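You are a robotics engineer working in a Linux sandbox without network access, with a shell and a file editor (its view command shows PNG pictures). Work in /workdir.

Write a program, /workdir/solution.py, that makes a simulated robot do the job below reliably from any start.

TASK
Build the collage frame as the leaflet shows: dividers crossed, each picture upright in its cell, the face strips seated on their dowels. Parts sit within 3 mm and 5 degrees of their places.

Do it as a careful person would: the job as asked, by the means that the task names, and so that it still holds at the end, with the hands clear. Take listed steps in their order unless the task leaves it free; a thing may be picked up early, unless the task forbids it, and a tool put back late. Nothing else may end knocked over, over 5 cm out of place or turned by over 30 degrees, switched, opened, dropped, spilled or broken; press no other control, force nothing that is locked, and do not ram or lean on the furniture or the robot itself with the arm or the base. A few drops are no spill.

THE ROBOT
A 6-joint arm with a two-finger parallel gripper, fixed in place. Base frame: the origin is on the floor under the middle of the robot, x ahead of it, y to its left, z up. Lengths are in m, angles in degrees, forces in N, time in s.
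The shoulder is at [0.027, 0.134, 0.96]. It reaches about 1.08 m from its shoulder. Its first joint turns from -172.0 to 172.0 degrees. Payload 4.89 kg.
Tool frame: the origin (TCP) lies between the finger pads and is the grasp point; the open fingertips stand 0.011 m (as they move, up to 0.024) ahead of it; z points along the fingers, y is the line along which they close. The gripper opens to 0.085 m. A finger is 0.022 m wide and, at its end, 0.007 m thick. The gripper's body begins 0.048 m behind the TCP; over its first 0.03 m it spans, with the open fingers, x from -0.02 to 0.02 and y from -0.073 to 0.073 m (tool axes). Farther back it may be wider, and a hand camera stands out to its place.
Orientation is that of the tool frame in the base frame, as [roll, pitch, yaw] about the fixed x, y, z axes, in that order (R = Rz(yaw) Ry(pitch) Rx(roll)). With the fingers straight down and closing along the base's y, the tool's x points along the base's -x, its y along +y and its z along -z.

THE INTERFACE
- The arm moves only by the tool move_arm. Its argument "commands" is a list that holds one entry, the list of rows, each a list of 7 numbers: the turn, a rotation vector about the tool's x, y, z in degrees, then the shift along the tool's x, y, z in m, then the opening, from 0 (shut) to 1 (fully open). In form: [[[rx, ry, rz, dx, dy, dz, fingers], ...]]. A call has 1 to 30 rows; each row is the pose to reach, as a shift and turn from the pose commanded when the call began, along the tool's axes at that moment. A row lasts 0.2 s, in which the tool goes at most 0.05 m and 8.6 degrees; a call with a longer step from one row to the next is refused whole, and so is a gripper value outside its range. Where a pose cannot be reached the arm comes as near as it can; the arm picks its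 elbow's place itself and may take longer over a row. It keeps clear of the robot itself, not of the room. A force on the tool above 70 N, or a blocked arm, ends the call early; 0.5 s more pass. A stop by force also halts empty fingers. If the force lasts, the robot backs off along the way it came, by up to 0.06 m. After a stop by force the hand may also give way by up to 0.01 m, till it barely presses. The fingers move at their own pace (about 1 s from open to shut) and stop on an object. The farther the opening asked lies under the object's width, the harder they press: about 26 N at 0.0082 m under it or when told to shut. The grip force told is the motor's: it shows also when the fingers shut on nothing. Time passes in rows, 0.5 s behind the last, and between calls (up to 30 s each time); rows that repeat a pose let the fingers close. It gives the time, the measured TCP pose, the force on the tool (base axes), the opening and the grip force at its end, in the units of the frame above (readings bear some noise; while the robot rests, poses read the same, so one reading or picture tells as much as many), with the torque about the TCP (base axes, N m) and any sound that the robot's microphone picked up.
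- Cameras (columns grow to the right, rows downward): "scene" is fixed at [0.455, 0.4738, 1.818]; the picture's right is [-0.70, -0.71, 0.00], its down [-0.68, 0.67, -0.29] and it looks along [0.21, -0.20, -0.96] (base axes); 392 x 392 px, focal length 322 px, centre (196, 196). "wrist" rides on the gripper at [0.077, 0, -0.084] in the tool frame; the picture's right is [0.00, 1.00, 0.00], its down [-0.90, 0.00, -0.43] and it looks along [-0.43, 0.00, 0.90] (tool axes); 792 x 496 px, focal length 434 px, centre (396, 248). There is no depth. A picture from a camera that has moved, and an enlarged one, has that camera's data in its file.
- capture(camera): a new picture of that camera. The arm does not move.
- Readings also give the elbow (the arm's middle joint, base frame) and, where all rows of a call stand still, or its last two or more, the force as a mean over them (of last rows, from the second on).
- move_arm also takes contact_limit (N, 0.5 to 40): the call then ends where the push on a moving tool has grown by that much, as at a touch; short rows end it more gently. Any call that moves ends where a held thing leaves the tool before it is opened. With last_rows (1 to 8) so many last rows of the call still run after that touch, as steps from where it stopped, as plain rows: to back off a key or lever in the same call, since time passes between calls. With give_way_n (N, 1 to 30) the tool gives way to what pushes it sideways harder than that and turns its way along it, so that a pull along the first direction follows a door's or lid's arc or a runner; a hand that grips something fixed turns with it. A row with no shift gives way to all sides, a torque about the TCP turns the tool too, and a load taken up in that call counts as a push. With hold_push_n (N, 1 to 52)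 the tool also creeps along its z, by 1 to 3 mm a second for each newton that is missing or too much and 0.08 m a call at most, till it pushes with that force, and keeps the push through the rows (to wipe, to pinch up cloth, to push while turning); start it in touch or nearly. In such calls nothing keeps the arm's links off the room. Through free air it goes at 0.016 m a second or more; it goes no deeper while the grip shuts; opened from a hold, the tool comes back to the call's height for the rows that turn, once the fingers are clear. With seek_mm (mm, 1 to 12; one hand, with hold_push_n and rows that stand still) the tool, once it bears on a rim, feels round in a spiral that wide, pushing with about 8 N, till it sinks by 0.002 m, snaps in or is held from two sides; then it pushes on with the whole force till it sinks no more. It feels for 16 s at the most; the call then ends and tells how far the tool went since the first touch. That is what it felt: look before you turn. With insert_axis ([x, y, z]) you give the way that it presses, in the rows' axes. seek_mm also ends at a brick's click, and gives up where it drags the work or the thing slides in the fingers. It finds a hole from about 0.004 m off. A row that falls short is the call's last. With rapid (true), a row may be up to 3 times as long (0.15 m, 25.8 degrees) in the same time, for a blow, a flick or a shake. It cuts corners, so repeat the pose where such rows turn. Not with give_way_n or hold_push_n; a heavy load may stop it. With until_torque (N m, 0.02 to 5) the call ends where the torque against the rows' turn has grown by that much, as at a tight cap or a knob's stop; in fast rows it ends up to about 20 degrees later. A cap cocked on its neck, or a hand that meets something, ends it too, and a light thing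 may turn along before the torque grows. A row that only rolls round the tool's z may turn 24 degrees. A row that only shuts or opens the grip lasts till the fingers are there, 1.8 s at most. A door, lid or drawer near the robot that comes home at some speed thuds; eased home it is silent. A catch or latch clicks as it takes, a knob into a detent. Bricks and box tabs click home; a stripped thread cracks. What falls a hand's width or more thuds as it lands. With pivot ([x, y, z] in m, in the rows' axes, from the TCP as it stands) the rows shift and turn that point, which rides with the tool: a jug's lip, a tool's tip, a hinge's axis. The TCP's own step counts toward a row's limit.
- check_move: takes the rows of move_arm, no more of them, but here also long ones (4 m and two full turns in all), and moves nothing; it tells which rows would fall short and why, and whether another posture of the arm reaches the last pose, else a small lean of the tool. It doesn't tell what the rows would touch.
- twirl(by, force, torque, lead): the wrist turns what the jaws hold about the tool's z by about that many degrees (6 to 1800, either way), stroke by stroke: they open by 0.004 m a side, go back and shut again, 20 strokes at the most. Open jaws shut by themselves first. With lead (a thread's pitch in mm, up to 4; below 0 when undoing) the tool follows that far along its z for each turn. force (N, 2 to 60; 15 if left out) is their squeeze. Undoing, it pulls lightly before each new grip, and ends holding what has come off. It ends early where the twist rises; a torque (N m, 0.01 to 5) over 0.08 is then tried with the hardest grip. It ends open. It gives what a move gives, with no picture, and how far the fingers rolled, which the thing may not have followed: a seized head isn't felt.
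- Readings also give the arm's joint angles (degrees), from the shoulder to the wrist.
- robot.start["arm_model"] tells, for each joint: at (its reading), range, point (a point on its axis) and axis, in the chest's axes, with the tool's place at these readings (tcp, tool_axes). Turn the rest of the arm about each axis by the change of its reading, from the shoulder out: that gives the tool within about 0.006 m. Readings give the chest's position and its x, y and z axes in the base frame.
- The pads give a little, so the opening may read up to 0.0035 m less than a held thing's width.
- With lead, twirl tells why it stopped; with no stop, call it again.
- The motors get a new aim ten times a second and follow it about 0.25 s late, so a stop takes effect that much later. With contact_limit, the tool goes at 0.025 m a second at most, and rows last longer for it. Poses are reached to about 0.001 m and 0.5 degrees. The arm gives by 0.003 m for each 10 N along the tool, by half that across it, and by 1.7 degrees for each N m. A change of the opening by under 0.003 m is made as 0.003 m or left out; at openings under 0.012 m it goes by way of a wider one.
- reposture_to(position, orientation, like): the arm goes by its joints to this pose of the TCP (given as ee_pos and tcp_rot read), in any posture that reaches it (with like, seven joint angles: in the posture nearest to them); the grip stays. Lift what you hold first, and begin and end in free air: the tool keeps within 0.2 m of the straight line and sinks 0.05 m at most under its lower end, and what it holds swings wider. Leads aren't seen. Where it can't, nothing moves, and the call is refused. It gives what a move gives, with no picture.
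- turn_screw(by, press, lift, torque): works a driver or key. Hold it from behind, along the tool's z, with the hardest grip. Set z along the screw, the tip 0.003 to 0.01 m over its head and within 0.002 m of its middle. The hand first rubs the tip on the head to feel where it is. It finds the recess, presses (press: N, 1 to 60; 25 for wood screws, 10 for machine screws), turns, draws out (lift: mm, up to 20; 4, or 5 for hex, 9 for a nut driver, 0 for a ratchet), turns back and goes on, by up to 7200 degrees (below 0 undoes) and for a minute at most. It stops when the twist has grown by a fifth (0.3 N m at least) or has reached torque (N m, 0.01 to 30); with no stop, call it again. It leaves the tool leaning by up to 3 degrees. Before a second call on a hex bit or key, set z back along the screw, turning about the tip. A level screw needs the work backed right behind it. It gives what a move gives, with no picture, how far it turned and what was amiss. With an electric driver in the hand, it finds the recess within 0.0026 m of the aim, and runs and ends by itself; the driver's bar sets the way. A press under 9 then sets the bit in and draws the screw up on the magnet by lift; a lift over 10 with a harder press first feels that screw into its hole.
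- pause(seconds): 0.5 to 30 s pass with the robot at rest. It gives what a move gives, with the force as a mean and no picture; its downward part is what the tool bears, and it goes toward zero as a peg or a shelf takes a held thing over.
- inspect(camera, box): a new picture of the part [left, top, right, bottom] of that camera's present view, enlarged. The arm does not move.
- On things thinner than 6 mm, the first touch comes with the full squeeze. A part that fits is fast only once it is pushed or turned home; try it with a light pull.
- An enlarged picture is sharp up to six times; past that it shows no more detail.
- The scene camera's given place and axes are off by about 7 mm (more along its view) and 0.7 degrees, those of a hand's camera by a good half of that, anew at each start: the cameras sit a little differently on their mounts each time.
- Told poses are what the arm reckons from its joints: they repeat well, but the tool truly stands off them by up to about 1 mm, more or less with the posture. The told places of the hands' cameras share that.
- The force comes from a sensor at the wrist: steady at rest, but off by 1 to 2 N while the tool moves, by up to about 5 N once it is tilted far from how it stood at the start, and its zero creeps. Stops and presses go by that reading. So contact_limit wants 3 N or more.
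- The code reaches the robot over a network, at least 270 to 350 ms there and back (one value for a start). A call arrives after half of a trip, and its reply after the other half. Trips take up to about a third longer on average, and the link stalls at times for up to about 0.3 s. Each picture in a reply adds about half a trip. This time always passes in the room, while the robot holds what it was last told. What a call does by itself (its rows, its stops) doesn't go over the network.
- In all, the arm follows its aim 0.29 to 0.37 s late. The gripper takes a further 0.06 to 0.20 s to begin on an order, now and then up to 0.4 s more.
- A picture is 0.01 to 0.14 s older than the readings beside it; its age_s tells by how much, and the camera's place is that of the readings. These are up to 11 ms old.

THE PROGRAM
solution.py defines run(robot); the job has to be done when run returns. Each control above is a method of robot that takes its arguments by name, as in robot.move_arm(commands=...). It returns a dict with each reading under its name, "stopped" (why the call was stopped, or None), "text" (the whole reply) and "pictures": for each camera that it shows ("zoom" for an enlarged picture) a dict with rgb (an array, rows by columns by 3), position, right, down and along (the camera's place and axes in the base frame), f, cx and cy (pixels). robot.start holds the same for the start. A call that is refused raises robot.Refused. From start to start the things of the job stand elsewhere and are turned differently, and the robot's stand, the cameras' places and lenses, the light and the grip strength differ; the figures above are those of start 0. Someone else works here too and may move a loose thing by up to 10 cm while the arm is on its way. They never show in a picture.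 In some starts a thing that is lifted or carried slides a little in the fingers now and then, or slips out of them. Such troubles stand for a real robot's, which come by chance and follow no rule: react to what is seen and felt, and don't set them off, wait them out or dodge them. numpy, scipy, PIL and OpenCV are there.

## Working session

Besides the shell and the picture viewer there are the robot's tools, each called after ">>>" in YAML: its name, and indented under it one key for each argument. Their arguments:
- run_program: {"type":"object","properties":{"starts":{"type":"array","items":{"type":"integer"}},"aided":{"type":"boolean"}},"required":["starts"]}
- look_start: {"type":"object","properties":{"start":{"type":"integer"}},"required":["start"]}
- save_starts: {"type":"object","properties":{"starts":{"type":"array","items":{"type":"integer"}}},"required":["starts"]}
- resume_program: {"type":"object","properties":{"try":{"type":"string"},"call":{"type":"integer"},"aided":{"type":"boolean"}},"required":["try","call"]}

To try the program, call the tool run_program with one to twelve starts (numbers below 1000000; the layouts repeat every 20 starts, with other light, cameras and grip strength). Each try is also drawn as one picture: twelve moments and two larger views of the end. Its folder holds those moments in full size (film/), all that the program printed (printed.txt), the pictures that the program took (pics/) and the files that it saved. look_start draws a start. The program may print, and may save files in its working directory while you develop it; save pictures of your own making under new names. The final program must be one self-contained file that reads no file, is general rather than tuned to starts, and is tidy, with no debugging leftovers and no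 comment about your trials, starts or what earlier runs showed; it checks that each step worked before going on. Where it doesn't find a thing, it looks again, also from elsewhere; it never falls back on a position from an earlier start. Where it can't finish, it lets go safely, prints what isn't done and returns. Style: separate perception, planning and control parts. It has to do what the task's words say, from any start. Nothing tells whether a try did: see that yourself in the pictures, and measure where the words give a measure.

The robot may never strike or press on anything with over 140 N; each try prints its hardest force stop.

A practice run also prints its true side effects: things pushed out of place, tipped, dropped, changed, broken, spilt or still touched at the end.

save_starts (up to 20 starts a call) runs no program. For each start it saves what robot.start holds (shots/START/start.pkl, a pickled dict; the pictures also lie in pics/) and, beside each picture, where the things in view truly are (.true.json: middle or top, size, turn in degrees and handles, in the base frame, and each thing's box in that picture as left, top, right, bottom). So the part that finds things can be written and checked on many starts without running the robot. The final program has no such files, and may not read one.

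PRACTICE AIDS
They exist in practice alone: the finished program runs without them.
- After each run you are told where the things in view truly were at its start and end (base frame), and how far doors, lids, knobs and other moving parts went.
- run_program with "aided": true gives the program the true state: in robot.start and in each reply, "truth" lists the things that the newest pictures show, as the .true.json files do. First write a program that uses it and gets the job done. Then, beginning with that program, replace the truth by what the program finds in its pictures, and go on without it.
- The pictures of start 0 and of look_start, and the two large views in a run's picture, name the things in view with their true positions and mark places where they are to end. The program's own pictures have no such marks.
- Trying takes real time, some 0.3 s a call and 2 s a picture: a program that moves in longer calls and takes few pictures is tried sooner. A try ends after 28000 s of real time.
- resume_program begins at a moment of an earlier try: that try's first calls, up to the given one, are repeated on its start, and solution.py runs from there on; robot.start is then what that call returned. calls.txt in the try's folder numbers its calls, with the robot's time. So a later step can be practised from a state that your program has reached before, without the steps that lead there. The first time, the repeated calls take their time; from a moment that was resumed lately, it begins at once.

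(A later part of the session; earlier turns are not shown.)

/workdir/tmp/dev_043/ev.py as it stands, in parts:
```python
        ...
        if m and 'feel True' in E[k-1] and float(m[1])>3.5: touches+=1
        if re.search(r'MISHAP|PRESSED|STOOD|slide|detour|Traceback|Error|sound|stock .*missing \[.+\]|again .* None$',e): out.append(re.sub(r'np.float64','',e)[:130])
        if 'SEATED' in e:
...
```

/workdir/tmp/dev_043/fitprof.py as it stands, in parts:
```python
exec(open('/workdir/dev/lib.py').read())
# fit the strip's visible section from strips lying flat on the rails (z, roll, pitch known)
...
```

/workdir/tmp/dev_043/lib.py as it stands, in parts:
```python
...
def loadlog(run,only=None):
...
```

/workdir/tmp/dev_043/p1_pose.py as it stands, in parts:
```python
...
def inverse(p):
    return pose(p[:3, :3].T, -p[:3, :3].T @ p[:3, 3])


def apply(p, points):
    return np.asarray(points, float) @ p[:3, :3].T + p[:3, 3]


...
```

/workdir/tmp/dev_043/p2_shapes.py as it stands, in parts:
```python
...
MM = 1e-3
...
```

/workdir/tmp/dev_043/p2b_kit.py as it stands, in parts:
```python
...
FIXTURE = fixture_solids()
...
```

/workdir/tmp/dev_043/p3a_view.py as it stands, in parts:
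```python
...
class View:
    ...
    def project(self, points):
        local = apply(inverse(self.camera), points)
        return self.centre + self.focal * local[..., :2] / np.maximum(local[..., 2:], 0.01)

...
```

```bash
cd /workdir && sed 's/np.float64//g' runs/043_start325/events.txt | cut -c1-210 | sed -n '90,307p' | grep -v "line_up\|levelled\|height\|  case v\|  feel" | head -150
```

```text
[211 557s] PICK long divider cost 5.0 open 26 [-64.0, 23.57, 0.0, -90.0, -0.0, -0.0]
[214 566s]   lying v70 q0.78 [0.08, 0.23, -0.45, -0.02, -0.05, -0.01]
[222 586s]  PUT [0.0, -61.0, 2.0, 90.0, -0.0, -0.0]
[227 597s]  again long divider [71, 72] ('long divider', 1.01, [0.39, -61.29, 1.96, 90.08, 0.12, -0.14], 'TRUE d[0.2, 1.0, -0.1] dyaw 0.1 tilt 90/90.0')
[227 597s] PICK long divider cost 0.0 open 26 [0.0, 20.57, 0.0, -90.0, -0.0, -0.0]
[230 604s]   lying v73 q0.84 [0.06, -0.04, -0.33, -0.01, -0.06, 0.03]
[233 613s]  upswing [-80.0, -250.0, 190.0, -88.1, -21.31, 21.17] -1.0
[246 652s]  STOOD
[251 662s]  again long divider [74, 75] ('long divider', 0.93, [-92.96, -240.26, -12.88, 0.19, 0.21, -90.13], 'TRUE d[0.8, 0.9, -0.6] dyaw 0.2 tilt 0/0.2')
[251 662s] PICK long divider cost 0.0 open 16 [-18.55, 0.0, 21.48, 0.0, 0.0, 0.0]
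[254 670s]   lying v76 q0.88 [0.02, 0.42, -0.04, -0.03, 0.12, -0.09]
[258 678s]   held v77 q0.83 [-0.33, 0.7, 0.0, -0.01, -0.0, 0.0] w4.0 at [-91.87, -240.57, 12.03] TRUE d[-0.4, 1.2, -0.5] dyaw 0.1 tilt 0/0.4
[262 690s]   held v78 q0.81 [-0.02, -0.03, 0.0, 0.01, -0.0, 0.0] w4.0 at [36.97, -0.49, 17.1] TRUE d[0.5, 1.2, -0.1] dyaw 0.2 tilt 0/0.3
[273 717s]   held v79 q0.84 [0.02, -0.06, 0.0, 0.01, -0.0, 0.0] w4.0 at [36.49, 0.81, 17.07] TRUE d[0.8, 0.2, -0.2] dyaw 0.0 tilt 0/1.0
[286 748s]   held v80 q0.82 [-0.07, 0.07, 0.0, 0.0, -0.0, 0.0] w4.0 at [36.76, 0.25, 17.4] TRUE d[0.7, 0.3, -0.5] dyaw -0.3 tilt 0/0.1
[297 775s]   held v81 q0.86 [0.02, -0.15, 0.0, 0.01, -0.0, 0.0] w4.0 at [36.61, 0.1, 17.0] TRUE d[0.8, 0.6, -0.3] dyaw -0.2 tilt 0/0.6
[306 794s]   held v82 q0.84 [0.0, 0.11, 0.0, 0.01, -0.0, 0.0] w4.0 at [36.17, -0.24, 16.9] TRUE d[1.1, 0.1, -0.1] dyaw 0.0 tilt 0/0.3
[315 813s]   held v83 q0.83 [-0.03, 0.03, 0.0, 0.01, -0.0, 0.0] w4.0 at [36.39, -0.01, 17.1] TRUE d[1.0, 0.6, -0.1] dyaw 0.1 tilt 0/0.2
[324 833s]   held v84 q0.85 [0.04, -0.04, 0.0, 0.01, -0.0, 0.0] w4.0 at [36.72, 0.36, 16.9] TRUE d[0.8, 0.3, -0.0] dyaw 0.1 tilt 0/0.7
[335 862s]   seat v85 q0.71 [0.16, 0.51, -0.26, 1.58, 0.08, 0.16] TRUE d[-0.1, 0.7, 0.2] dyaw -0.1 tilt 0/1.5
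[335 862s] SEATED long divider
[366 915s] stock 16 missing []
[370 926s]  again long divider [102, 103] ('long divider', 1.0, [-108.72, -4.39, -18.28, -69.17, -69.36, 69.23], 'TRUE d[0.1, 0.3, 0.2] dyaw 0.0 tilt 90/90.0')
[370 926s]  detour None
[370 926s]  slide None
[370 926s]  slanted None
[370 926s]  clear ([[-108.72, -4.39, -18.28, -69.17, -69.36, 69.23], [-122.87, 9.74, -18.25, -69.17, -69.36, 69.23]], [-0.0, -26.32, 7.5])
[372 936s]   lying v104 q0.96 [0.14, 0.03, -0.14, 0.07, 0.0, 0.03]
[381 959s]  again long divider [105, 106] ('long divider', 0.87, [-118.22, 4.66, -17.01, -69.32, -69.09, 68.9], 'TRUE d[-0.4, 0.2, -1.1] dyaw 0.4 tilt 90/90.0')
[381 959s]  detour None
[381 959s]  detour ((5.5), [0.0, -61.0, 2.0, -90.0, 0.0, -0.0])
[381 959s]  slide ([[-118.22, 4.66, -17.01, -69.32, -69.09, 68.9], [-118.72, -75.34, -17.17, -69.32, -69.09, 68.9]], [0.02, -26.32, -0.0])
[383 965s]   lying v107 q0.86 [-0.02, 0.39, 0.38, -0.02, -0.03, 0.16]
[393 999s]  again long divider [108, 109] None
[401 1014s]  again brown picture [113, 110] ('brown picture', 0.76, [-183.02, -145.06, -11.14, -3.58, -1.0, 103.92], 'TRUE d[0.4, 0.8, -0.3] dyaw 0.1 tilt 0/3.3')
[401 1014s] stock 16 missing []
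[405 1024s]  again long divider [114, 115] ('long divider', 1.05, [-117.39, -4.2, -18.0, -69.4, -69.09, 69.05], 'TRUE d[-0.3, -0.0, -0.1] dyaw 0.3 tilt 90/90.0')
[405 1024s]  detour None
[405 1024s]  detour ((6.0), [-0.0, -61.0, 2.0, -90.0, -0.0, -0.0])
[405 1024s]  slide ([[-117.39, -4.2, -18.0, -69.4, -69.09, 69.05], [-117.69, -64.2, -18.11, -69.4, -69.09, 69.05]], [24.97, -26.36, 0.0])
[407 1028s]   lying v116 q0.94 [0.07, 0.24, -0.14, 0.03, -0.02, -0.03]
[417 1056s]  again long divider [117, 118] None
[425 1072s]  again brown picture [122, 119] ('brown picture', 0.8, [-183.09, -145.4, -11.85, -3.94, -1.66, 103.7], 'TRUE d[0.4, 1.1, 0.7] dyaw 0.3 tilt 0/3.7')
[425 1072s] stock 16 missing []
[429 1082s]  again long divider [123, 124] ('long divider', 1.02, [-117.54, -4.47, -17.63, -69.3, -69.26, 69.05], 'TRUE d[-0.2, 0.2, -0.3] dyaw 0.2 tilt 90/90.0')
[429 1082s]  detour None
[429 1082s]  detour ((6.0), [-0.0, -61.0, 2.0, -90.0, -0.0, -0.0])
[429 1082s]  slide ([[-117.54, -4.47, -17.63, -69.3, -69.26, 69.05], [-117.7, -64.47, -17.7, -69.3, -69.26, 69.05]], [0.02, -26.32, 0.0])
[431 1088s]   lying v125 q0.86 [-0.02, 0.2, 0.3, -0.01, -0.02, 0.1]
[441 1118s]  again long divider [126, 127] None
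[449 1134s]  again brown picture [131, 128] ('brown picture', 0.8, [-183.05, -145.1, -11.24, -3.55, -0.85, 103.84], 'TRUE d[0.4, 0.7, -0.3] dyaw 0.2 tilt 0/3.2')
[449 1134s] stock 15 missing ['long divider']
[453 1147s]  again long divider [132, 133] None
[461 1162s] stock 16 missing []
[465 1172s]  again long divider [138, 139] ('long divider', 1.02, [-117.38, -4.19, -17.87, -69.36, -69.16, 69.15], 'TRUE d[-0.4, 0.2, -0.1] dyaw 0.2 tilt 90/90.0')
[465 1172s]  detour None
[465 1172s]  detour ((6.0), [-0.0, -61.0, 2.0, -90.0, -0.0, -0.0])
[465 1172s]  slide ([[-117.38, -4.19, -17.87, -69.36, -69.16, 69.15], [-119.38, -4.18, -17.88, -69.36, -69.16, 69.15], [-119.56, -64.18, -17.99, -69.36, -69.16, 69.15]], [24.96, -26.37, -0.0])
[467 1176s]   lying v140 q0.93 [0.18, -0.01, -0.19, 0.01, -0.0, -0.05]
[477 1205s]  again long divider [141, 142] None
[485 1221s]  again brown picture [146, 143] ('brown picture', 0.8, [-182.8, -145.39, -11.57, -4.14, -1.07, 104.14], 'TRUE d[0.3, 1.1, 0.1] dyaw -0.1 tilt 0/3.7')
[485 1221s] stock 16 missing []
[489 1234s]  again long divider [147, 148] None
[497 1246s] stock 16 missing []
[501 1257s]  again long divider [153, 154] None
[509 1271s]  again yellow picture [157, 155] ('yellow picture', 0.86, [135.68, -359.57, -11.12, 3.13, 11.19, 34.44], 'TRUE d[0.6, 1.3, -0.9] dyaw -0.1 tilt 13/11.5')
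[509 1271s] stock 15 missing ['long divider']
[539 1328s] stock 16 missing []
[543 1343s]  again long divider [174, 175] ('long divider', 1.05, [-118.1, -4.63, -18.27, -69.29, -69.24, 69.29], 'TRUE d[0.3, 0.6, 0.6] dyaw 0.1 tilt 90/90.0')
[543 1343s]  detour None
[543 1343s]  detour ((6.0), [0.0, -61.0, 2.0, -90.0, -0.0, -0.0])
[543 1343s]  slide ([[-118.1, -4.63, -18.27, -69.29, -69.24, 69.29], [-118.13, -64.63, -18.35, -69.29, -69.24, 69.29]], [-0.04, -26.32, 0.0])
[545 1349s]   lying v176 q0.86 [0.39, -0.24, 0.38, -0.02, -0.03, -0.12]
[555 1380s]  again long divider [177, 178] None
[563 1395s]  again brown picture [182, 179] ('brown picture', 0.77, [-183.09, -145.39, -11.1, -3.0, -0.98, 103.96], 'TRUE d[0.5, 1.4, -0.1] dyaw 0.1 tilt 0/2.8')
[563 1395s] stock 16 missing []
[567 1408s]  again long divider [183, 184] None
[575 1422s] stock 15 missing ['long divider']
[605 1479s] stock 16 missing []
[609 1492s]  again long divider [204, 205] ('long divider', 1.04, [-117.34, -4.55, -17.71, -69.36, -69.16, 69.43], 'TRUE d[-0.3, 0.6, -0.1] dyaw 0.1 tilt 90/90.0')
[609 1492s]  detour None
[609 1492s]  detour ((6.0), [0.0, -61.0, 2.0, -90.0, 0.0, -0.0])
[609 1492s]  slide ([[-117.34, -4.55, -17.71, -69.36, -69.16, 69.43], [-119.34, -4.55, -17.71, -69.36, -69.16, 69.43], [-119.34, -64.55, -17.62, -69.36, -69.16, 69.43]], [24.96, -26.36, 0.0])
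[611 1497s]   lying v206 q0.91 [0.5, 0.11, 0.02, 0.03, -0.07, -0.03]
[621 1526s]  again long divider [207, 208] None
[629 1542s]  again brown picture [212, 209] ('brown picture', 0.81, [-183.15, -145.05, -10.38, -3.29, -0.74, 103.87], 'TRUE d[0.4, 1.0, -0.6] dyaw 0.1 tilt 0/2.9')
[629 1542s] stock 15 missing ['long divider']
[633 1557s]  again long divider [213, 214] None
[641 1572s] stock 15 missing ['long divider']
[671 1634s] stock 15 missing ['long divider']
[701 1702s] stock 16 missing []
[705 1713s]  again long divider [249, 250] ('long divider', 1.05, [-118.02, -4.41, -18.71, -69.49, -69.29, 69.46], 'TRUE d[0.5, 0.6, 0.3] dyaw -0.1 tilt 90/90.0')
[705 1713s]  detour None
[705 1713s]  detour ((6.0), [0.0, -61.0, 2.0, -90.0, -0.0, -0.0])
[705 1713s]  slide ([[-118.02, -4.41, -18.71, -69.49, -69.29, 69.46], [-117.95, -64.41, -18.7, -69.49, -69.29, 69.46]], [-0.09, -26.32, -0.0])
[707 1719s]   lying v251 q0.87 [0.15, -0.09, -0.1, 0.0, -0.02, -0.18]
[717 1750s]  again long divider [252, 253] None
[725 1765s]  again brown picture [257, 254] ('brown picture', 0.79, [-182.91, -145.14, -11.84, -3.83, -0.57, 103.82], 'TRUE d[0.0, 0.3, 0.5] dyaw 0.2 tilt 0/3.4')
[725 1765s] stock 16 missing []
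[729 1775s]  again long divider [258, 259] ('long divider', 1.02, [-117.79, -4.5, -18.16, -69.18, -69.42, 69.32], 'TRUE d[-0.0, 0.6, 0.1] dyaw -0.2 tilt 90/90.0')
[729 1775s]  detour None
[729 1775s]  detour ((6.0), [0.0, -61.0, 2.0, -90.0, -0.0, -0.0])
[729 1775s]  slide ([[-117.79, -4.5, -18.16, -69.18, -69.42, 69.32], [-119.79, -4.51, -18.16, -69.18, -69.42, 69.32], [-119.65, -64.51, -18.24, -69.18, -69.42, 69.32]], [-0.0, -26.32, 0.0])
[731 1782s]   lying v260 q0.86 [0.0, 0.12, 0.12, -0.01, 0.01, 0.05]
[741 1813s]  again long divider [261, 262] None
[749 1828s]  again brown picture [266, 263] ('brown picture', 0.81, [-182.86, -145.3, -11.61, -3.22, -0.86, 104.07], 'TRUE d[0.2, 0.5, 0.3] dyaw -0.1 tilt 0/2.9')
[749 1828s] stock 16 missing []
[753 1841s]  again long divider [267, 268] None
[761 1853s] stock 16 missing []
[765 1863s]  again long divider [273, 274] None
[773 1877s]  again green picture [275, 277] ('green picture', 0.77, [143.3, -267.83, -14.12, -10.77, 5.26, -139.38], 'TRUE d[0.1, 1.1, 0.6] dyaw 0.4 tilt 11/9.3')
[773 1877s]  again yellow picture [277, 275, 276] ('yellow picture', 0.93, [135.83, -358.96, -10.52, 5.77, 11.56, 35.03], 'TRUE d[0.6, 1.3, -1.1] dyaw -0.9 tilt 13/12.8')
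[773 1877s] stock 16 missing []
[777 1890s]  again long divider [279, 280] None
[785 1906s]  again green picture [281, 284, 282] ('green picture', 0.79, [142.98, -268.81, -13.65, -14.85, 5.8, -138.95], 'TRUE d[-0.3, 1.5, -0.7] dyaw -0.1 tilt 11/12.4')
[785 1906s] stock 16 missing []
[789 1918s]  again long divider [285, 286] None
[797 1935s]  again orange picture [289, 287] None
[797 1935s]  again blue picture [287, 290, 289] ('blue picture', 0.7, [-46.69, -408.76, -10.56, -0.87, 0.95, 150.55], 'TRUE d[0.7, -0.0, -0.9] dyaw 0.5 tilt 0/0.9')
[797 1935s]  again purple picture [289, 287, 288] ('purple picture', 0.73, [43.78, -335.16, -12.08, 0.06, -3.72, 85.5], 'TRUE d[0.1, -0.5, 0.8] dyaw -0.5 tilt 0/3.3')
[797 1935s]  again yellow picture [288, 289, 287, 290] ('yellow picture', 0.87, [136.35, -358.62, -11.12, 6.35, 11.84, 35.33], 'TRUE d[0.6, 1.0, -1.1] dyaw -1.2 tilt 13/13.3')
[797 1935s]  again green picture [288, 287, 289] ('green picture', 0.82, [143.67, -267.4, -14.13, -12.21, 7.33, -138.53], 'TRUE d[0.2, 0.8, -0.0] dyaw -0.4 tilt 11/11.1')
[797 1935s] stock 15 missing ['orange picture']
[801 1946s]  again long divider [291, 292] None
[809 1961s]  again brown picture [296, 293] ('brown picture', 0.83, [-183.05, -145.0, -11.01, -2.6, -1.18, 103.88], 'TRUE d[0.2, 0.2, -0.4] dyaw 0.1 tilt 0/2.5')
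[809 1961s] stock 16 missing []
[809 1961s] MISHAP no long divider was found
[821 1987s]  again brown picture [300, 297, 298] ('brown picture', 0.79, [-182.96, -144.4, -9.13, -2.67, -0.76, 103.6], 'TRUE d[0.1, -0.6, -1.6] dyaw 0.4 tilt 0/2.4')
[821 1987s]  again long divider [298, 299, 297, 300] ('long divider', 0.94, [-118.04, -4.71, -18.29, -69.07, -69.5, 69.36], 'TRUE d[0.1, 0.7, 0.6] dyaw -0.2 tilt 90/90.0')
[821 1987s] stock 16 missing []
[826 1996s]  again long divider [301, 302] ('long divider', 0.99, [-118.21, -4.72, -17.24, -69.2, -69.42, 69.49], 'TRUE d[0.3, 0.8, -0.5] dyaw -0.2 tilt 90/90.0')
[826 1996s]  detour None
[826 1996s]  detour ((6.0), [-0.0, -61.0, 2.0, -90.0, -0.0, -0.0])
[826 1996s]  slide ([[-118.21, -4.72, -17.24, -69.2, -69.42, 69.49], [-120.21, -4.73, -17.24, -69.2, -69.42, 69.49], [-119.97, -64.73, -17.27, -69.2, -69.42, 69.49]], [-0.03, -26.32, 0.0])
[828 2002s]   lying v303 q0.86 [-0.0, 0.31, 0.24, -0.01, -0.04, 0.11]
```

```bash
cd /workdir && cat dev/lib.py | head -60 && cat > tmp/t_stop.py <<'EOF'
exec(open('/workdir/dev/lib.py').read())
run=sys.argv[1]; ids=[int(x) for x in sys.argv[2].split(',')]; cx,cy=float(sys.argv[3]),float(sys.argv[4]); level=float(sys.argv[5])
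L,op,vs=loadlog(run,ids); tiles=[]; S=7; H=40
for i in ids:
    v=vs[i]; x,y=np.meshgrid(np.arange(-H*S,H*S)/S+cx,np.arange(-H*S,H*S)/S+cy)
    px=v.project(apply(v.case,np.stack([x,y,np.full_like(x,level)],-1)*MM))
    im=cv2.remap(np.ascontiguousarray(v.colour).astype(np.float32),px[...,0].astype(np.float32),px[...,1].astype(np.float32),cv2.INTER_CUBIC).clip(0,255).astype(np.uint8)
    for g in range(-200,200,5):
        a=int((g-cx+H)*S); b=int((g-cy+H)*S)
        if 0<=a<2*H*S:
            cv2.line(im,(a,0),(a,8 if g%10 else 16),(255,0,0),1)
            if g%10==0: cv2.putText(im,str(g),(a-14,30),0,.38,(255,0,0),1)
        if 0<=b<2*H*S:
            cv2.line(im,(0,b),(8 if g%10 else 16,b),(255,0,0),1)
            if g%10==0: cv2.putText(im,str(g),(18,b+4),0,.38,(255,0,0),1)
    for so in FIXTURE:
        c=so.corners/MM
        if abs(c[:,2].max()-level)<1 and np.ptp(c[:,0])<50: cv2.rectangle(im,tuple(((c[:,:2].min(0)-(cx,cy)+H)*S).round().astype(int)),tuple(((c[:,:2].max(0)-(cx,cy)+H)*S).round().astype(int)),(0,0,255),1)
    cv2.putText(im,f'v{i} eye {(apply(inverse(v.case),v.eye)*1e3).round().astype(int).tolist()}',(60,2*H*S-10),0,.5,(255,0,255),1)
    tiles.append(im)
cv2.imwrite(sys.argv[6],np.hstack(tiles)[...,::-1])
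EOF
OMP_NUM_THREADS=1 python3 tmp/t_stop.py 043_start325 68,69,67 -112 -100 -14 tmp/stop1.png
```

```text
import glob,pickle,sys,os,time
for f in sorted(glob.glob('/workdir/dev/p[0-9]*.py')): exec(compile(open(f).read(),f,'exec'))
sys.path.insert(0,'/workdir/dev')
from mont import mont
np.set_printoptions(precision=4,suppress=True,linewidth=160)
def load(s):
    o=pickle.load(open(sorted(glob.glob(f'/workdir/runs/0[01][0189]_start{s}/out.pkl'))[-1],'rb'))
    op=Optics(o['start']); V=lambda k:[View(p,op,told_camera(p)@inverse(op.told_mount),.085) for p in o[k]]
    rough=find_case(V('search')[0],.769)
    case=calibrate(op,V('cal')+([V('survey')[k] for k in (1,2,10,11)] if len(o['survey'])==15 and len(o['cal'])==5 else []),rough if rough is not None else shift(*o['F']))
    return o,op,rough,case,V('cal'),V('survey')
def draw(view,items,zoom=3,box=None,pad=25):
    """items: (shape,pose,style[,others]) -> enlarged crop with traced points (green matched / red not)"""
    P=np.vstack([view.project(apply(i[1],i[0].corners)) for i in items])
    l,t=np.maximum(P.min(0)-pad,0).astype(int); r,b=np.minimum(P.max(0)+pad,view.rgb.shape[1::-1]).astype(int)
    if box is not None: l,t,r,b=box
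    if r-l<10 or b-t<10: return None
    im=cv2.resize(np.ascontiguousarray(view.rgb[t:b,l:r]),None,fx=zoom,fy=zoom,interpolation=cv2.INTER_CUBIC)
    for it in items:
        line=trace(view,it[0],it[1],it[2],it[3] if len(it)>3 else ())
        if not len(line.local): continue
        off,w=find_edges(view,it[2],line,2)
        for p,o_,w_ in zip(line.pixels,off,w):
            c=(0,255,0) if w_>.5 and abs(o_)<1.2 else (255,0,0) if w_<=.5 else (255,0,255)
            cv2.circle(im,tuple((((p-[l,t])+.5)*zoom*8-4).astype(int)),8,c,-1,shift=3)
    return im
KINDS={k.name:k for k in (LONG_DIVIDER,SHORT_DIVIDER,LONG_STRIP,SHORT_STRIP,BLOCK)}
def loadlog(run,only=None):
    L=pickle.load(open(sorted(glob.glob(f'/workdir/runs/{run}*/log.pkl'))[-1],'rb'))
    op=Optics(L['start']); op.told_mount,op.error,op.gains,op.level=L['optics']
    vs=[]
    files=sorted(glob.glob(sorted(glob.glob(f'/workdir/runs/{run}*/'))[-1]+'pics/*_wrist.png'),key=lambda f:int(os.path.basename(f).split('_')[0]))[-len(L['views']):]
    for (png,tool,width,f,c,case,held),file in zip(L['views'],files):
        v=View.__new__(View); v.optics=op; v.width=width; v.rgb=cv2.imdecode(png,1) if png is not None else cv2.imread(file)[...,::-1].copy() if only is None or len(vs) in only else None; v.focal=f; v.centre=c; v.tool=tool; v.case=case
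        v.held=held and Part(KINDS[held[0]],held[1]); vs.append(v)
    return L,op,vs
def save(name,ims,cols=2):
    ims=[i for i in ims if i is not None]
    h=max(i.shape[0] for i in ims); w=max(i.shape[1] for i in ims); rows=(len(ims)+cols-1)//cols
    M=np.zeros((h*rows,w*cols,3),np.uint8)
    for k,i in enumerate(ims): M[k//cols*h:k//cols*h+i.shape[0],k%cols*w:k%cols*w+i.shape[1]]=i
    cv2.imwrite(f'/workdir/tmp/{name}.png',M[...,::-1])
```

View /workdir/tmp/stop1.png

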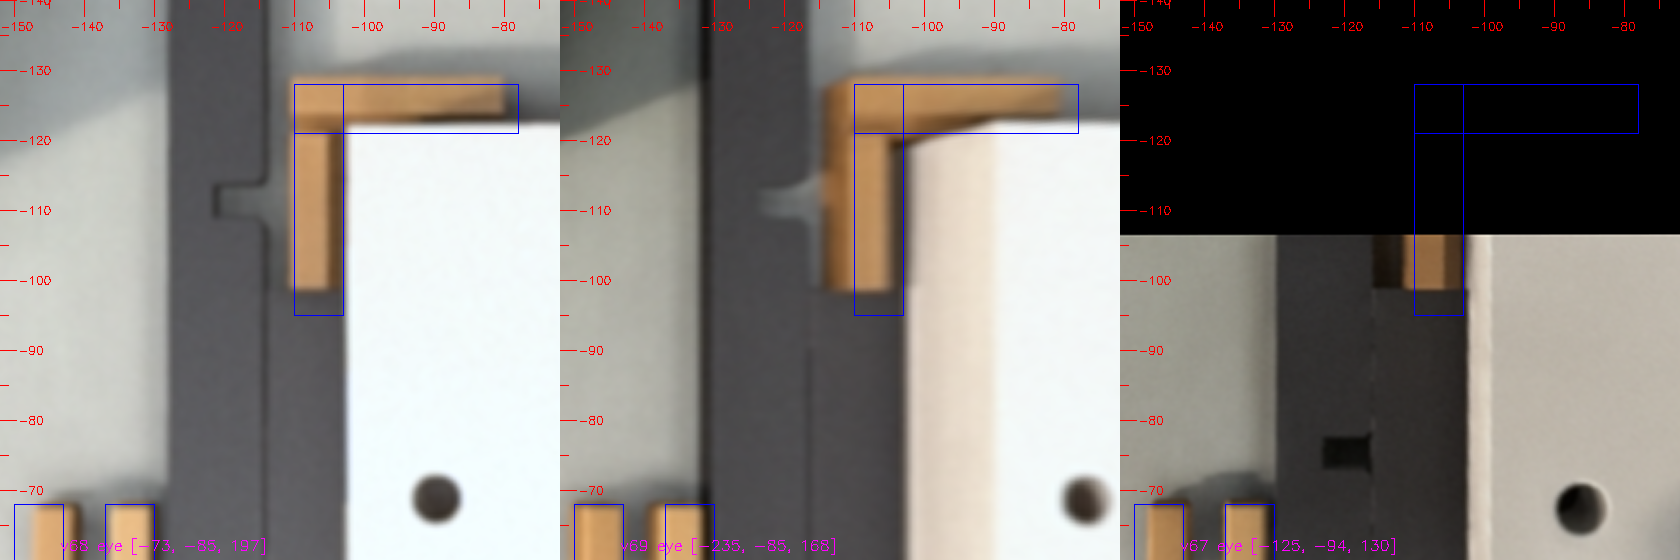

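```bash
cd /workdir; sed 's/np.float64//g' runs/043_start328/events.txt | cut -c1-190 | grep -v "line_up\|levelled\|height\|  case v\|picture\|stock" | sed -n '6,92p'
```

```text
[59 143s] STAGE long divider [-133.0, 0.0, 36.0]
[60 145s] MISHAP staged drop
[72 170s]  again long divider [27, 26, 29, 28] ('long divider', 0.73, [-139.29, -0.21, -9.44, 6.14, 5.19, 89.99], 'TRUE d[-0.7, -1.2, -3.4] dyaw -0.2 tilt 0/7.2')
[77 181s]  again long divider [30, 31] ('long divider', 0.71, [-139.73, -0.35, -12.75, -0.93, -0.79, 90.02], 'TRUE d[-0.2, -1.1, -0.1] dyaw -0.1 tilt 0/1.1')
[77 181s] PICK long divider cost 0.0 open 16 [19.51, 0.0, 21.48, 0.0, 0.0, 180.0]
[80 189s]   lying v32 q0.77 [-0.07, -0.09, -0.01, 0.02, -0.01, 0.02]
[81 193s]   feel False [-0.5, 0.1, 0.1] [0.4, 0.0, 0.6]
[82 199s]   close False 0.0079
[82 199s] MISHAP the fingers did not close on the long divider
[99 237s]  again long divider [37, 38] ('long divider', 0.64, [-140.56, -0.22, -9.7, 12.41, 12.53, 89.41], 'TRUE d[-0.4, -1.1, -3.1] dyaw -0.1 tilt 0/15.9')
[99 237s] PICK long divider cost 0.0 open 16 [19.51, 0.0, 21.48, 0.0, 0.0, 180.0]
[102 245s]   lying v39 q0.47 [-0.18, 0.54, 0.0, -0.01, -0.01, -0.03]
[104 251s]   feel False [0.0, 0.2, 0.5] [0.6, -1.2, 1.2]
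[105 257s]   close False 0.0085
[105 257s] MISHAP the fingers did not close on the long divider
[122 296s]  again long divider [44, 45] ('long divider', 0.6, [-140.58, -0.26, -9.75, 13.37, 13.44, 89.28], 'TRUE d[-0.2, -1.3, -3.4] dyaw -0.1 tilt 0/17.0')
[122 296s] PICK long divider cost 0.0 open 16 [-19.51, 0.0, 21.48, 0.0, 0.0, 0.0]
[125 304s]   lying v46 q0.58 [-0.43, 0.83, 0.0, -0.03, -0.01, -0.03]
[128 311s]   feel False [0.2, -0.3, -0.8] [0.8, -1.7, 0.9]
[129 318s]   close False 0.0085
[129 318s] MISHAP the fingers did not close on the long divider
[146 357s]  again long divider [51, 52] None
[158 385s]  again long divider [57, 58] None
[170 413s]  again long divider [63, 64] ('long divider', 0.8, [103.44, -1.38, -13.05, -1.77, -0.04, 90.07], 'TRUE none')
[170 413s]  detour None
[170 413s]  slide ([[103.44, -1.38, -13.05, -1.77, -0.04, 90.07], [133.44, -1.34, -13.03, -1.77, -0.04, 90.07]], [-0.42, -10.97, 31.11])
[172 417s]   lying v65 q0.03 [0.0, 0.09, -0.01, -0.0, -0.01, -0.06]
[172 417s] MISHAP the long divider has moved
[184 438s]  again long divider [67, 66, 69, 68] None
[189 453s]  again long divider [70, 71] None
[197 469s]  again long face strip [75, 72, 73] ('long face strip', 1.1, [0.09, 187.37, 0.13, 0.56, -0.0, 0.1], 'TRUE d[0.7, -1.1, -5.5] dyaw -0.1 tilt 0/0.6')
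[197 469s]  again short face strip [75, 72, 73, 74] ('short face strip', 1.03, [0.07, 255.66, 0.63, 0.61, 0.77, 0.09], 'TRUE d[0.7, -1.4, -6.1] dyaw -0.1 tilt 0/1.1')
[197 469s]  again long face strip [74, 73, 72, 75] ('long face strip', 0.96, [-0.41, 390.75, 0.62, 3.15, -0.2, -0.04], 'TRUE d[1.2, -0.5, -6.2] dyaw 0.0 tilt 0/3.2')
[197 469s]  again short face strip [74, 72, 73, 75] ('short face strip', 1.03, [-0.13, 323.37, -0.03, 2.62, -0.31, -0.02], 'TRUE none')
[197 469s]  again short divider [74, 72, 75] ('short divider', 0.95, [-150.15, 279.18, -14.32, 0.63, 0.18, 90.04], 'TRUE d[0.9, -1.0, 0.7] dyaw -0.0 tilt 0/0.7')
[201 483s]  again long divider [76, 77] None
[209 496s]  again long face strip [81, 78, 79, 80] ('long face strip', 1.03, [0.22, 391.04, 0.4, 0.51, 0.17, -0.04], 'TRUE d[1.4, -1.2, -5.6] dyaw -0.0 tilt 0/0.6')
[213 514s]  again long divider [82, 83] None
[255 609s]  again long divider [103, 104] None
[293 683s] MISHAP no long divider was found
[305 711s]  again short face strip [127, 124, 125] ('short face strip', 0.97, [0.45, 323.88, 0.89, 0.47, 0.44, -0.29], 'TRUE none')
[305 711s]  again long face strip [127, 124, 125, 126] ('long face strip', 1.02, [1.23, 391.57, 0.31, 0.28, 0.25, -0.14], 'TRUE d[0.6, -1.2, -5.6] dyaw -0.1 tilt 0/0.4')
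[310 726s]  again long divider [128, 129] ('long divider', 0.6, [-139.81, -0.26, -9.29, 15.15, 15.08, 88.95], 'TRUE d[-0.8, -0.9, -3.3] dyaw -0.1 tilt 0/19.2')
[310 726s] PICK long divider cost 0.0 open 16 [19.51, 0.0, 21.48, 0.0, 0.0, 180.0]
[313 734s]   lying v130 q0.59 [-0.21, 1.07, 0.0, -0.03, -0.01, -0.03]
[314 738s]   feel False [-0.1, -0.1, -0.2] [0.6, -1.3, 1.6]
[315 744s]   close False 0.0088
[315 744s] MISHAP the fingers did not close on the long divider
[332 784s]  again long divider [135, 136] ('long divider', 0.61, [-139.97, -0.44, -9.82, 13.29, 13.34, 89.32], 'TRUE d[-0.6, -0.9, -3.2] dyaw -0.1 tilt 0/16.8')
[332 784s] PICK long divider cost 0.0 open 16 [-19.51, 0.0, 21.48, 0.0, 0.0, 0.0]
[335 792s]   lying v137 q0.46 [-0.12, 1.36, 0.0, -0.04, -0.0, -0.07]
[337 798s]   feel False [-0.5, 0.1, -0.5] [0.5, -1.1, 1.0]
[338 804s]   close False 0.0088
[338 804s] MISHAP the fingers did not close on the long divider
[355 843s]  again long divider [142, 143] ('long divider', 0.71, [-138.87, -0.27, -7.05, 20.13, 20.09, 88.35], 'TRUE d[2.2, -1.0, -0.8] dyaw -0.1 tilt 0/25.5')
[355 843s] PICK long divider cost 0.0 open 16 [19.51, 0.0, 21.48, 0.0, 0.0, 180.0]
[358 852s]   lying v144 q0.42 [-0.25, 1.08, 0.0, -0.03, -0.01, -0.01]
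[360 857s]   feel False [0.2, -0.3, 0.2] [0.7, -2.1, 1.3]
[363 862s]   held v145 q0.88 [-0.07, 0.21, 0.0, -0.0, -0.0, -0.0] w4.0 at [-139.48, -0.42, 18.25] TRUE d[-1.1, -0.8, -2.1] dyaw -0.0 tilt 25/25.5
[365 866s] STAGE long divider [-129.0, -0.0, 36.0]
[366 868s] MISHAP staged drop
[383 908s]  again long divider [150, 151] None
[395 935s]  again long divider [156, 157] None
[403 950s]  again long divider [158, 160, 161, 159] ('long divider', 1.07, [-124.42, 0.12, -15.85, 87.74, 87.09, 55.57], 'TRUE d[-0.3, -0.5, 0.0] dyaw 0.2 tilt 112/115.1')
[407 961s]  again long divider [162, 163] ('long divider', 0.78, [-146.16, -0.71, -13.22, -69.1, -69.34, 69.3], 'TRUE d[-0.6, -0.6, 0.4] dyaw -0.2 tilt 90/90.0')
[407 961s]  detour None
[407 961s]  detour ((3.4), [0.0, 0.0, 2.0, -90.0, -0.0, -0.0])
[407 961s]  slide ([[-146.16, -0.71, -13.22, -69.1, -69.34, 69.3], [-150.4, -4.96, -13.2, -69.1, -69.34, 69.3]], [0.08, -26.32, 0.0])
[409 968s]   lying v164 q0.84 [0.27, -0.29, 0.53, -0.02, -0.0, 0.08]
[411 975s]   feel True [0.2, 0.3, 4.6] [-0.2, 0.2, 1.0]
[418 990s]  again long divider [165, 166] ('long divider', 0.77, [-151.17, -4.61, -15.5, -82.64, -82.35, 59.81], 'TRUE d[-0.6, -0.7, 0.7] dyaw -0.0 tilt 122/108.3')
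[418 990s]  detour None
[418 990s]  slide None
[418 990s]  slanted 3.2
[418 990s] PICK long divider cost 3.2 open 22 [0.0, -22.77, -6.1, 105.0, 0.0, 0.0]
[421 1002s]   lying v167 q0.76 [0.06, -0.28, 0.27, 0.01, -0.01, -0.06]
[422 1006s]   feel False [-0.6, -0.4, -0.5] [-0.2, 0.0, 0.7]
[426 1017s]   feel True [0.5, -0.2, 12.2] [-0.2, -0.4, 0.7]
[428 1021s]  PUT [0.0, 0.0, 2.0, -90.0, -0.0, -0.0]
[433 1032s]  again long divider [168, 169] ('long divider', 1.02, [0.09, -4.99, 1.32, -90.08, 0.06, 0.15], 'TRUE d[0.2, -1.5, 0.7] dyaw -0.2 tilt 90/90.0')
[433 1032s] PICK long divider cost 0.0 open 26 [0.0, -20.57, 0.0, 90.0, 0.0, 0.0]
[436 1040s]   lying v170 q0.84 [0.61, -0.37, -0.47, 0.02, 0.06, -0.02]
[438 1045s]   feel False [-0.5, -0.4, -0.5] [-0.4, -0.3, 0.5]
[440 1050s]  upswing [-130.0, -250.0, 190.0, 18.59, -117.55, -117.42] 1.0
[448 1078s]   feel True [0.1, 0.1, 2.7] [0.2, -0.1, 0.9]
[453 1088s]  STOOD
[458 1099s]  again long divider [171, 172] ('long divider', 0.96, [-116.55, -179.33, -12.56, 0.67, -0.31, -44.95], 'TRUE d[-0.5, -1.0, -0.0] dyaw -0.1 tilt 0/0.8')
```

```bash
cd /workdir && sed 's/np.float64//g' runs/043_start333/events.txt | cut -c1-190 | grep -v "levelled\|  case v\|picture\|stock" | awk '/STAGE short face/{p=1} p' | grep -v "line_up\|  feel" | head -120 | cut -c1-170
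```

```text
[619 1511s] STAGE short face strip [-23.0, 212.0, 46.0]
[620 1513s] MISHAP staged drop
[632 1537s]  again short face strip [171, 170, 169, 172] ('short face strip', 0.89, [-0.03, 255.46, 0.64, 1.91, 0.19, 0.11], 'TRUE d[-0.1, 0.7, -5.3] dyaw -0.0 tilt 0/1.8
[632 1537s]  again long face strip [171, 169, 170, 172] ('long face strip', 0.81, [-0.19, 198.99, -0.13, 0.08, 179.92, 4.01], 'TRUE d[0.2, 0.2, 4.4] dyaw 0.1 tilt 180/177
[637 1558s]  again short face strip [173, 174] ('short face strip', 1.09, [-0.29, 255.64, -0.21, 0.87, 0.16, 0.07], 'TRUE d[0.2, 0.5, -4.4] dyaw -0.0 tilt 0/0.8')
[637 1558s] PICK short face strip cost 3.0 open 44 [-65.64, 0.0, 20.29, 0.0, 0.0, 0.0]
[640 1566s]   lying v175 q0.68 [0.27, 0.72, 0.03, -0.01, 0.0, -0.05]
[644 1574s]   held v176 q0.60 [-7.33, -0.09, -1.84, 0.03, -1.7, 0.0] w30.0 at [7.89, 255.88, 28.44] TRUE d[-8.0, 0.2, -8.0] dyaw 0.0 tilt 0/1.6
[646 1580s]   held v177 q0.74 [-1.89, 0.39, -0.12, -0.13, 4.38, 0.01] w30.0 at [-0.43, -137.9, 33.51] TRUE d[-8.2, -0.0, -1.8] dyaw 0.0 tilt 2/4.3
[648 1588s]   height 10.6
[651 1592s]   held v178 q0.75 [0.15, -0.02, 0.12, 0.02, -0.52, 0.0] w30.0 at [-0.24, -138.16, 39.32] TRUE d[-8.1, -0.3, -2.9] dyaw 0.0 tilt 3/0.5
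[655 1606s]   height 10.7
[658 1610s]   held v179 q0.72 [0.5, -0.05, 0.31, 0.04, -0.43, 0.0] w30.0 at [-0.71, -138.71, 39.16] TRUE d[-7.8, 0.0, -3.4] dyaw 0.1 tilt 2/0.5
[662 1624s]   height 10.7
[665 1628s]   held v180 q0.76 [-0.15, -0.03, 0.37, 0.04, -0.4, 0.0] w30.0 at [-0.28, -138.05, 38.81] TRUE d[-8.4, 0.4, -3.8] dyaw 0.1 tilt 2/0.5
[670 1646s]   height 11.0
[673 1650s]   held v181 q0.73 [0.11, -0.02, 0.23, 0.02, -0.28, 0.0] w30.0 at [0.01, -138.52, 38.82] TRUE d[-8.5, -0.4, -3.8] dyaw -0.1 tilt 2/0.3
[676 1661s]   height 10.7
[679 1665s]   held v182 q0.76 [-0.26, -0.01, 0.15, 0.02, -0.22, 0.0] w30.0 at [0.35, -138.32, 38.92] TRUE d[-9.2, 0.2, -3.9] dyaw 0.0 tilt 1/0.2
[683 1679s]   height 10.2
[686 1683s]   held v183 q0.73 [-0.18, -0.01, 0.05, 0.02, -0.08, 0.0] w30.0 at [-0.24, -138.17, 38.97] TRUE d[-9.6, 0.2, -4.1] dyaw 0.0 tilt 1/0.3
[689 1694s]   height 10.0
[692 1698s]   held v184 q0.72 [-0.02, -0.0, 0.02, 0.01, -0.0, 0.0] w30.0 at [0.22, -138.5, 38.53] TRUE d[-9.0, -0.2, -3.5] dyaw 0.2 tilt 1/0.2
[698 1719s]   height 10.7
[701 1723s]   held v185 q0.72 [-0.02, -0.0, 0.03, 0.01, -0.01, 0.0] w30.0 at [-0.36, -138.41, 39.09] TRUE d[-9.4, 0.5, -4.0] dyaw 0.4 tilt 1/0.1
[704 1734s]   height 10.2
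[707 1738s]   held v186 q0.72 [0.01, -0.0, -0.0, 0.01, -0.01, 0.0] w30.0 at [-0.23, -138.59, 38.59] TRUE d[-9.7, -0.2, -3.5] dyaw 0.3 tilt 1/0.0
[714 1762s]   height 10.4
[715 1764s] MISHAP the short face strip did not go in
[716 1766s] MISHAP found no free way for the arm
[734 1817s]  again short face strip [191, 192] ('short face strip', 0.96, [-11.27, -106.04, 18.92, 1.55, 0.01, -0.13], 'TRUE d[0.4, 1.2, -4.8] dyaw 0.1 tilt 0/1.5')
[734 1817s] PICK short face strip cost 0.0 open 44 [-17.64, 0.0, 20.29, 0.0, 0.0, 0.0]
[737 1824s]   lying v193 q0.77 [0.14, 0.81, -0.06, -0.1, -0.13, -0.06]
[743 1835s]   held v194 q0.77 [0.45, 0.37, 0.17, -0.01, -0.33, -0.0] w30.0 at [-11.29, -104.72, 43.63] TRUE d[-0.5, -0.2, -4.5] dyaw 0.1 tilt 0/1.7
[745 1838s]   held v195 q0.74 [0.03, -0.1, -0.37, 0.11, 0.23, 0.0] w30.0 at [-0.62, -138.22, 39.6] TRUE d[-0.2, 0.3, -4.5] dyaw 0.1 tilt 2/0.2
[747 1847s]   height 2.2
[754 1860s]   seat v196 q0.75 [0.1, 0.1, 0.33, 0.4, 0.15, 0.01] TRUE d[-0.1, 0.7, -5.3] dyaw 0.0 tilt 0/0.4
[754 1860s]   height 0.6
[754 1860s] SEATED short face strip
[759 1870s]  again short face strip [198, 199] None
[767 1886s]  again long face strip [202, 200, 201, 203] ('long face strip', 0.87, [-0.49, 199.41, -0.04, 0.29, 179.62, 3.06], 'TRUE d[0.5, 0.4, 4.2] dyaw 0.2 tilt 180/178
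[771 1914s]  again short face strip [204, 205] None
[779 1931s]  again long face strip [208, 206, 207, 209] ('long face strip', 0.83, [-0.31, 199.62, -0.71, 0.17, 179.8, -0.24], 'TRUE d[0.1, -0.2, 5.6] dyaw 0.2 tilt 180/17
[843 2101s]  again short face strip [240, 241] None
[851 2117s]  again long face strip [244, 242, 243, 245] ('long face strip', 0.84, [-0.21, 198.84, 0.57, 0.15, -179.84, -2.32], 'TRUE d[0.3, 0.5, 4.2] dyaw -0.0 tilt 180/1
[881 2180s] MISHAP no short face strip was found
[898 2229s]  again long face strip [265, 266] ('long face strip', 0.97, [0.15, 199.7, 0.95, -0.02, -179.89, 1.27], 'TRUE d[0.1, 0.4, 4.0] dyaw 0.0 tilt 180/179.2')
[898 2229s]  detour ((0.0), [0.0, 272.0, 7.24, 0.0, 151.81, 96.71])
[898 2229s] PICK long face strip cost 0.0 open 38 [0.0, -3.0, -27.22, 0.0, 180.0, 0.0]
[901 2242s]   lying v267 q0.77 [0.44, 0.66, 0.01, -0.08, 0.13, 0.24]
[909 2263s]  PUT [0.0, 272.0, 7.24, 0.0, 151.81, 96.71]
[914 2275s]  again long face strip [268, 269] ('long face strip', 0.73, [-0.44, 265.83, 6.97, 0.23, 129.38, 125.11], 'TRUE d[0.7, -3.7, 0.0] dyaw 0.2 tilt 90/91.9')
[914 2275s]  detour ((2.2), [0.0, 320.0, 5.12, 0.0, 37.42, 176.07])
[914 2275s] PICK long face strip cost 2.2 open 26 [0.0, 22.48, 0.0, -90.0, -0.0, -0.0]
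[917 2284s]   lying v270 q0.44 [-0.4, -0.58, 0.1, 0.02, -0.08, -0.38]
[924 2303s]  PUT [0.0, 320.0, 5.12, 0.0, 37.42, 176.07]
[929 2315s]  again long face strip [271, 272] None
[941 2356s]  again long face strip [277, 278] ('long face strip', 0.96, [0.03, 308.65, 1.18, -0.04, -2.08, -172.53], 'TRUE d[-0.3, 1.0, -5.2] dyaw -0.4 tilt 0/1.4')
[941 2356s] PICK long face strip cost 0.0 open 44 [35.64, 0.0, 20.29, 0.0, 0.0, 180.0]
[944 2362s]   lying v279 q0.69 [0.38, -0.29, -0.03, -0.01, -0.1, -0.06]
[948 2371s]   held v280 q0.72 [-0.38, 0.21, -0.13, -0.09, -0.09, 0.02] w30.0 at [-0.53, 308.87, 26.07] TRUE d[0.3, -0.3, -5.1] dyaw -0.4 tilt 0/1.4
[950 2375s] STAGE long face strip [-3.0, 304.0, 47.0]
[951 2378s] MISHAP staged drop
[968 2428s]  again long face strip [285, 286] ('long face strip', 0.94, [-9.11, 302.68, 0.71, 0.3, 0.17, 179.02], 'TRUE d[-0.1, 0.9, -4.7] dyaw 0.1 tilt 0/0.2')
[968 2428s] PICK long face strip cost 0.0 open 44 [35.64, 0.0, 20.29, 0.0, 0.0, 180.0]
[971 2435s]   lying v287 q0.73 [0.18, -0.43, 0.11, 0.08, -0.13, -0.09]
[976 2445s]   held v288 q0.83 [-0.16, 0.16, -0.16, -0.03, 0.18, -0.02] w30.0 at [-9.48, 302.97, 25.63] TRUE d[0.2, 0.6, -4.6] dyaw 0.3 tilt 0/0.5
[978 2450s]   held v289 q0.80 [0.21, 0.09, -0.51, 0.05, -0.42, -0.01] w30.0 at [-119.85, -0.23, 40.01] TRUE d[0.1, 0.6, -5.1] dyaw 0.2 tilt 1/0.5
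[979 2454s]   height 28.4
[982 2457s]   held v290 q0.73 [0.24, 0.01, -0.04, -0.04, -0.75, -0.0] w30.0 at [-120.16, 0.09, 40.13] TRUE d[0.6, 0.4, -5.3] dyaw 0.1 tilt 1/0.9
[983 2461s]   height 27.8
[986 2464s]   held v291 q0.82 [1.01, 0.04, -1.28, -0.14, -2.96, -0.0] w30.0 at [-120.05, 0.12, 43.12] TRUE d[0.4, 0.9, -7.4] dyaw -0.0 tilt 2/3.2
[987 2468s]   height 30.4
[990 2471s]   held v292 q0.87 [0.01, -0.03, 0.6, -0.11, -0.19, 0.01] w30.0 at [-120.23, -0.04, 38.94] TRUE d[0.7, 0.1, -5.3] dyaw 0.2 tilt 0/0.0
[999 2500s]   height 14.1
[1002 2504s]   held v293 q0.76 [1.43, -0.1, -1.07, -0.01, -5.2, 0.0] w30.0 at [-119.76, -0.09, 43.03] TRUE d[0.9, 0.2, -4.4] dyaw -0.7 tilt 7/5.0
[1009 2527s]   height 14.9
[1012 2530s]   held v294 q0.76 [1.24, 0.15, 0.71, -0.11, -4.3, 0.0] w30.0 at [-119.83, 0.12, 41.21] TRUE d[1.3, 0.1, -2.6] dyaw -0.8 tilt 7/4.4
[1016 2545s]   height 14.3
[1019 2548s]   held v295 q0.72 [0.07, 0.03, 0.32, 0.12, -1.95, -0.0] w30.0 at [-119.47, 0.65, 40.18] TRUE d[0.9, -0.6, -0.5] dyaw -0.3 tilt 7/2.3
[1022 2559s]   height 13.5
[1025 2563s]   held v296 q0.71 [0.23, 0.09, 0.38, 0.04, -1.5, -0.0] w30.0 at [-119.48, -0.27, 39.17] TRUE d[0.9, -0.7, 1.5] dyaw -0.8 tilt 7/1.3
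[1028 2574s]   height 12.4
[1031 2578s]   held v297 q0.76 [3.36, -0.02, -3.18, -0.1, -6.22, -0.0] w30.0 at [-120.76, -0.65, 46.34] TRUE d[1.3, -0.0, -5.6] dyaw -0.7 tilt 7/5.7
[1032 2582s]   height 24.8
[1035 2585s]   held v298 q0.77 [-0.11, -0.05, 0.58, -0.07, -0.46, 0.0] w30.0 at [-119.4, -0.17, 38.76] TRUE d[0.7, -0.9, -4.0] dyaw -0.8 tilt 2/1.9
[1037 2593s]   height 15.9
[1038 2595s] MISHAP the long face strip did not go in
[1043 2608s]  PUT [0.0, 200.0, 4.0, 0.0, 0.0, 0.0]
[1090 2719s]  again short face strip [318, 319] ('short face strip', 0.9, [-77.39, 48.04, 9.52, 87.48, 157.14, 0.21], 'TRUE none')
[1090 2719s]  detour ((0.0), [0.0, 380.0, 7.24, 0.0, 151.81, 96.71])
[1090 2719s] PICK short face strip cost 0.0 open 38 [0.0, -3.0, -27.22, 0.0, 180.0, 0.0]
[1093 2730s]   lying v320 q0.78 [0.44, 0.22, 0.01, -0.04, 0.16, 0.03]
[1100 2750s]  PUT [0.0, 380.0, 7.24, 0.0, 151.81, 96.71]
[1105 2763s]  again short face strip [321, 322] ('short face strip', 0.87, [1.14, 372.59, 6.29, 0.6, 128.89, 125.48], 'TRUE none')
[1105 2763s]  detour ((0.0), [0.0, 368.0, 7.12, 0.0, 37.42, 176.07])
[1105 2763s] PICK short face strip cost 0.0 open 32 [0.0, 19.48, 0.0, 0.0, 127.28, 127.28]
[1108 2772s]   lying v323 q0.36 [0.14, -0.23, 0.11, 0.01, -0.03, 0.08]
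[1115 2791s]  PUT [0.0, 368.0, 7.12, 0.0, 37.42, 176.07]
[1120 2804s]  again long face strip [324, 325] ('long face strip', 1.07, [1.63, 199.92, 0.74, 1.24, 0.08, 0.5], 'TRUE d[-0.7, 0.4, -4.9] dyaw -0.4 tilt 0/2.2')
[1120 2804s] PICK long face strip cost 0.0 open 44 [-35.64, 0.0, 20.29, 0.0, 0.0, 0.0]
[1123 2812s]   lying v326 q0.90 [-0.0, 0.58, -0.03, -0.1, -0.13, -0.03]
[1127 2820s]   held v327 q0.80 [0.51, 0.12, 0.03, 0.02, -0.28, -0.01] w30.0 at [0.62, 200.34, 25.36] TRUE d[0.4, -0.0, -5.5] dyaw -0.3 tilt 0/1.3
[1129 2825s]   held v328 q0.78 [-0.24, -0.06, -0.65, 0.09, 0.05, -0.01] w30.0 at [-119.68, 0.13, 40.15] TRUE d[0.1, -0.0, -5.4] dyaw 0.1 tilt 2/0.2
[1133 2840s]   height 3.0
[1140 2855s]   seat v329 q0.79 [0.32, 0.4, 0.69, 0.32, 0.04, 0.14] TRUE d[0.3, 0.9, -5.1] dyaw 0.1 tilt 0/0.3
[1140 2855s]   height 0.8
[1140 2855s] SEATED long face strip
[1145 2866s]  again short face strip [331, 332] None
[1157 2898s]  again short face strip [337, 338] ('short face strip', 0.91, [0.26, 349.4, 0.4, 0.56, 5.54, 172.29], 'TRUE none')
[1157 2898s] PICK short face strip cost 0.0 open 44 [17.64, 0.0, 20.29, 0.0, 0.0, 180.0]
[1160 2905s]   lying v339 q0.78 [0.34, 0.09, -0.08, -0.05, -0.03, -0.12]
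[1164 2914s]   held v340 q0.56 [-0.63, 0.11, 0.61, -0.06, -0.01, 0.0] w30.0 at [0.16, 349.22, 24.83] TRUE none
[1166 2918s]   held v341 q0.61 [0.05, 0.03, -0.16, -0.02, -0.07, 0.0] w30.0 at [-0.26, 137.49, 39.22] TRUE none
[1170 2933s]   height 1.2
[1177 2946s]   seat v342 q0.63 [-0.23, 0.16, 1.18, -1.03, 0.02, 0.22] TRUE none
[1177 2946s]   height 1.5
[1177 2946s] SEATED short face strip
```

```bash
cd /workdir && sed 's/np.float64//g' runs/043_start321/events.txt | cut -c1-190 | grep -B9 -A12 "did not close" | grep -v "picture\|stock\|case v" | cut -c1-170
```

```text
[223 535s]  again long divider [73, 74] None
[235 560s]  again long divider [79, 80] ('long divider', 1.04, [-64.79, -172.46, -18.32, -90.0, -2.8, 3.09], 'TRUE d[-1.3, -0.1, -0.3] dyaw 0.2 tilt 90/90.0')
[235 560s]  detour ((1.0), [-0.0, -61.0, 2.0, -90.0, 0.0, 0.0])
[235 560s] PICK long divider cost 1.0 open 26 [0.0, -23.57, 0.0, 90.0, 0.0, 0.0]
[238 568s]   lying v81 q0.82 [0.26, -0.23, -0.03, 0.0, -0.03, -0.06]
[241 575s]   feel True [-0.4, -0.3, 4.8] [-0.4, -0.6, 0.9]
[243 579s]   close False 0.0
[243 579s] MISHAP the fingers did not close on the long divider
[260 618s]  again long divider [86, 87] ('long divider', 1.03, [-110.83, -162.87, -18.65, -89.99, -2.95, 3.24], 'TRUE d[-1.1, 0.0, -0.0] dyaw -0.1 tilt 90/90.0')
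[260 618s]  detour ((1.0), [-0.0, -61.0, 2.0, -90.0, 0.0, 0.0])
[260 618s] PICK long divider cost 1.0 open 26 [0.0, -23.57, 0.0, 90.0, 0.0, 0.0]
[263 626s]   lying v88 q0.85 [-0.19, -0.13, -0.49, 0.02, 0.01, -0.12]
[264 630s]   feel True [0.1, 0.3, 1.5] [-0.5, -0.7, 0.0]
[269 642s]   feel False [0.1, -0.2, 1.3] [-1.1, -0.8, 3.0]
```

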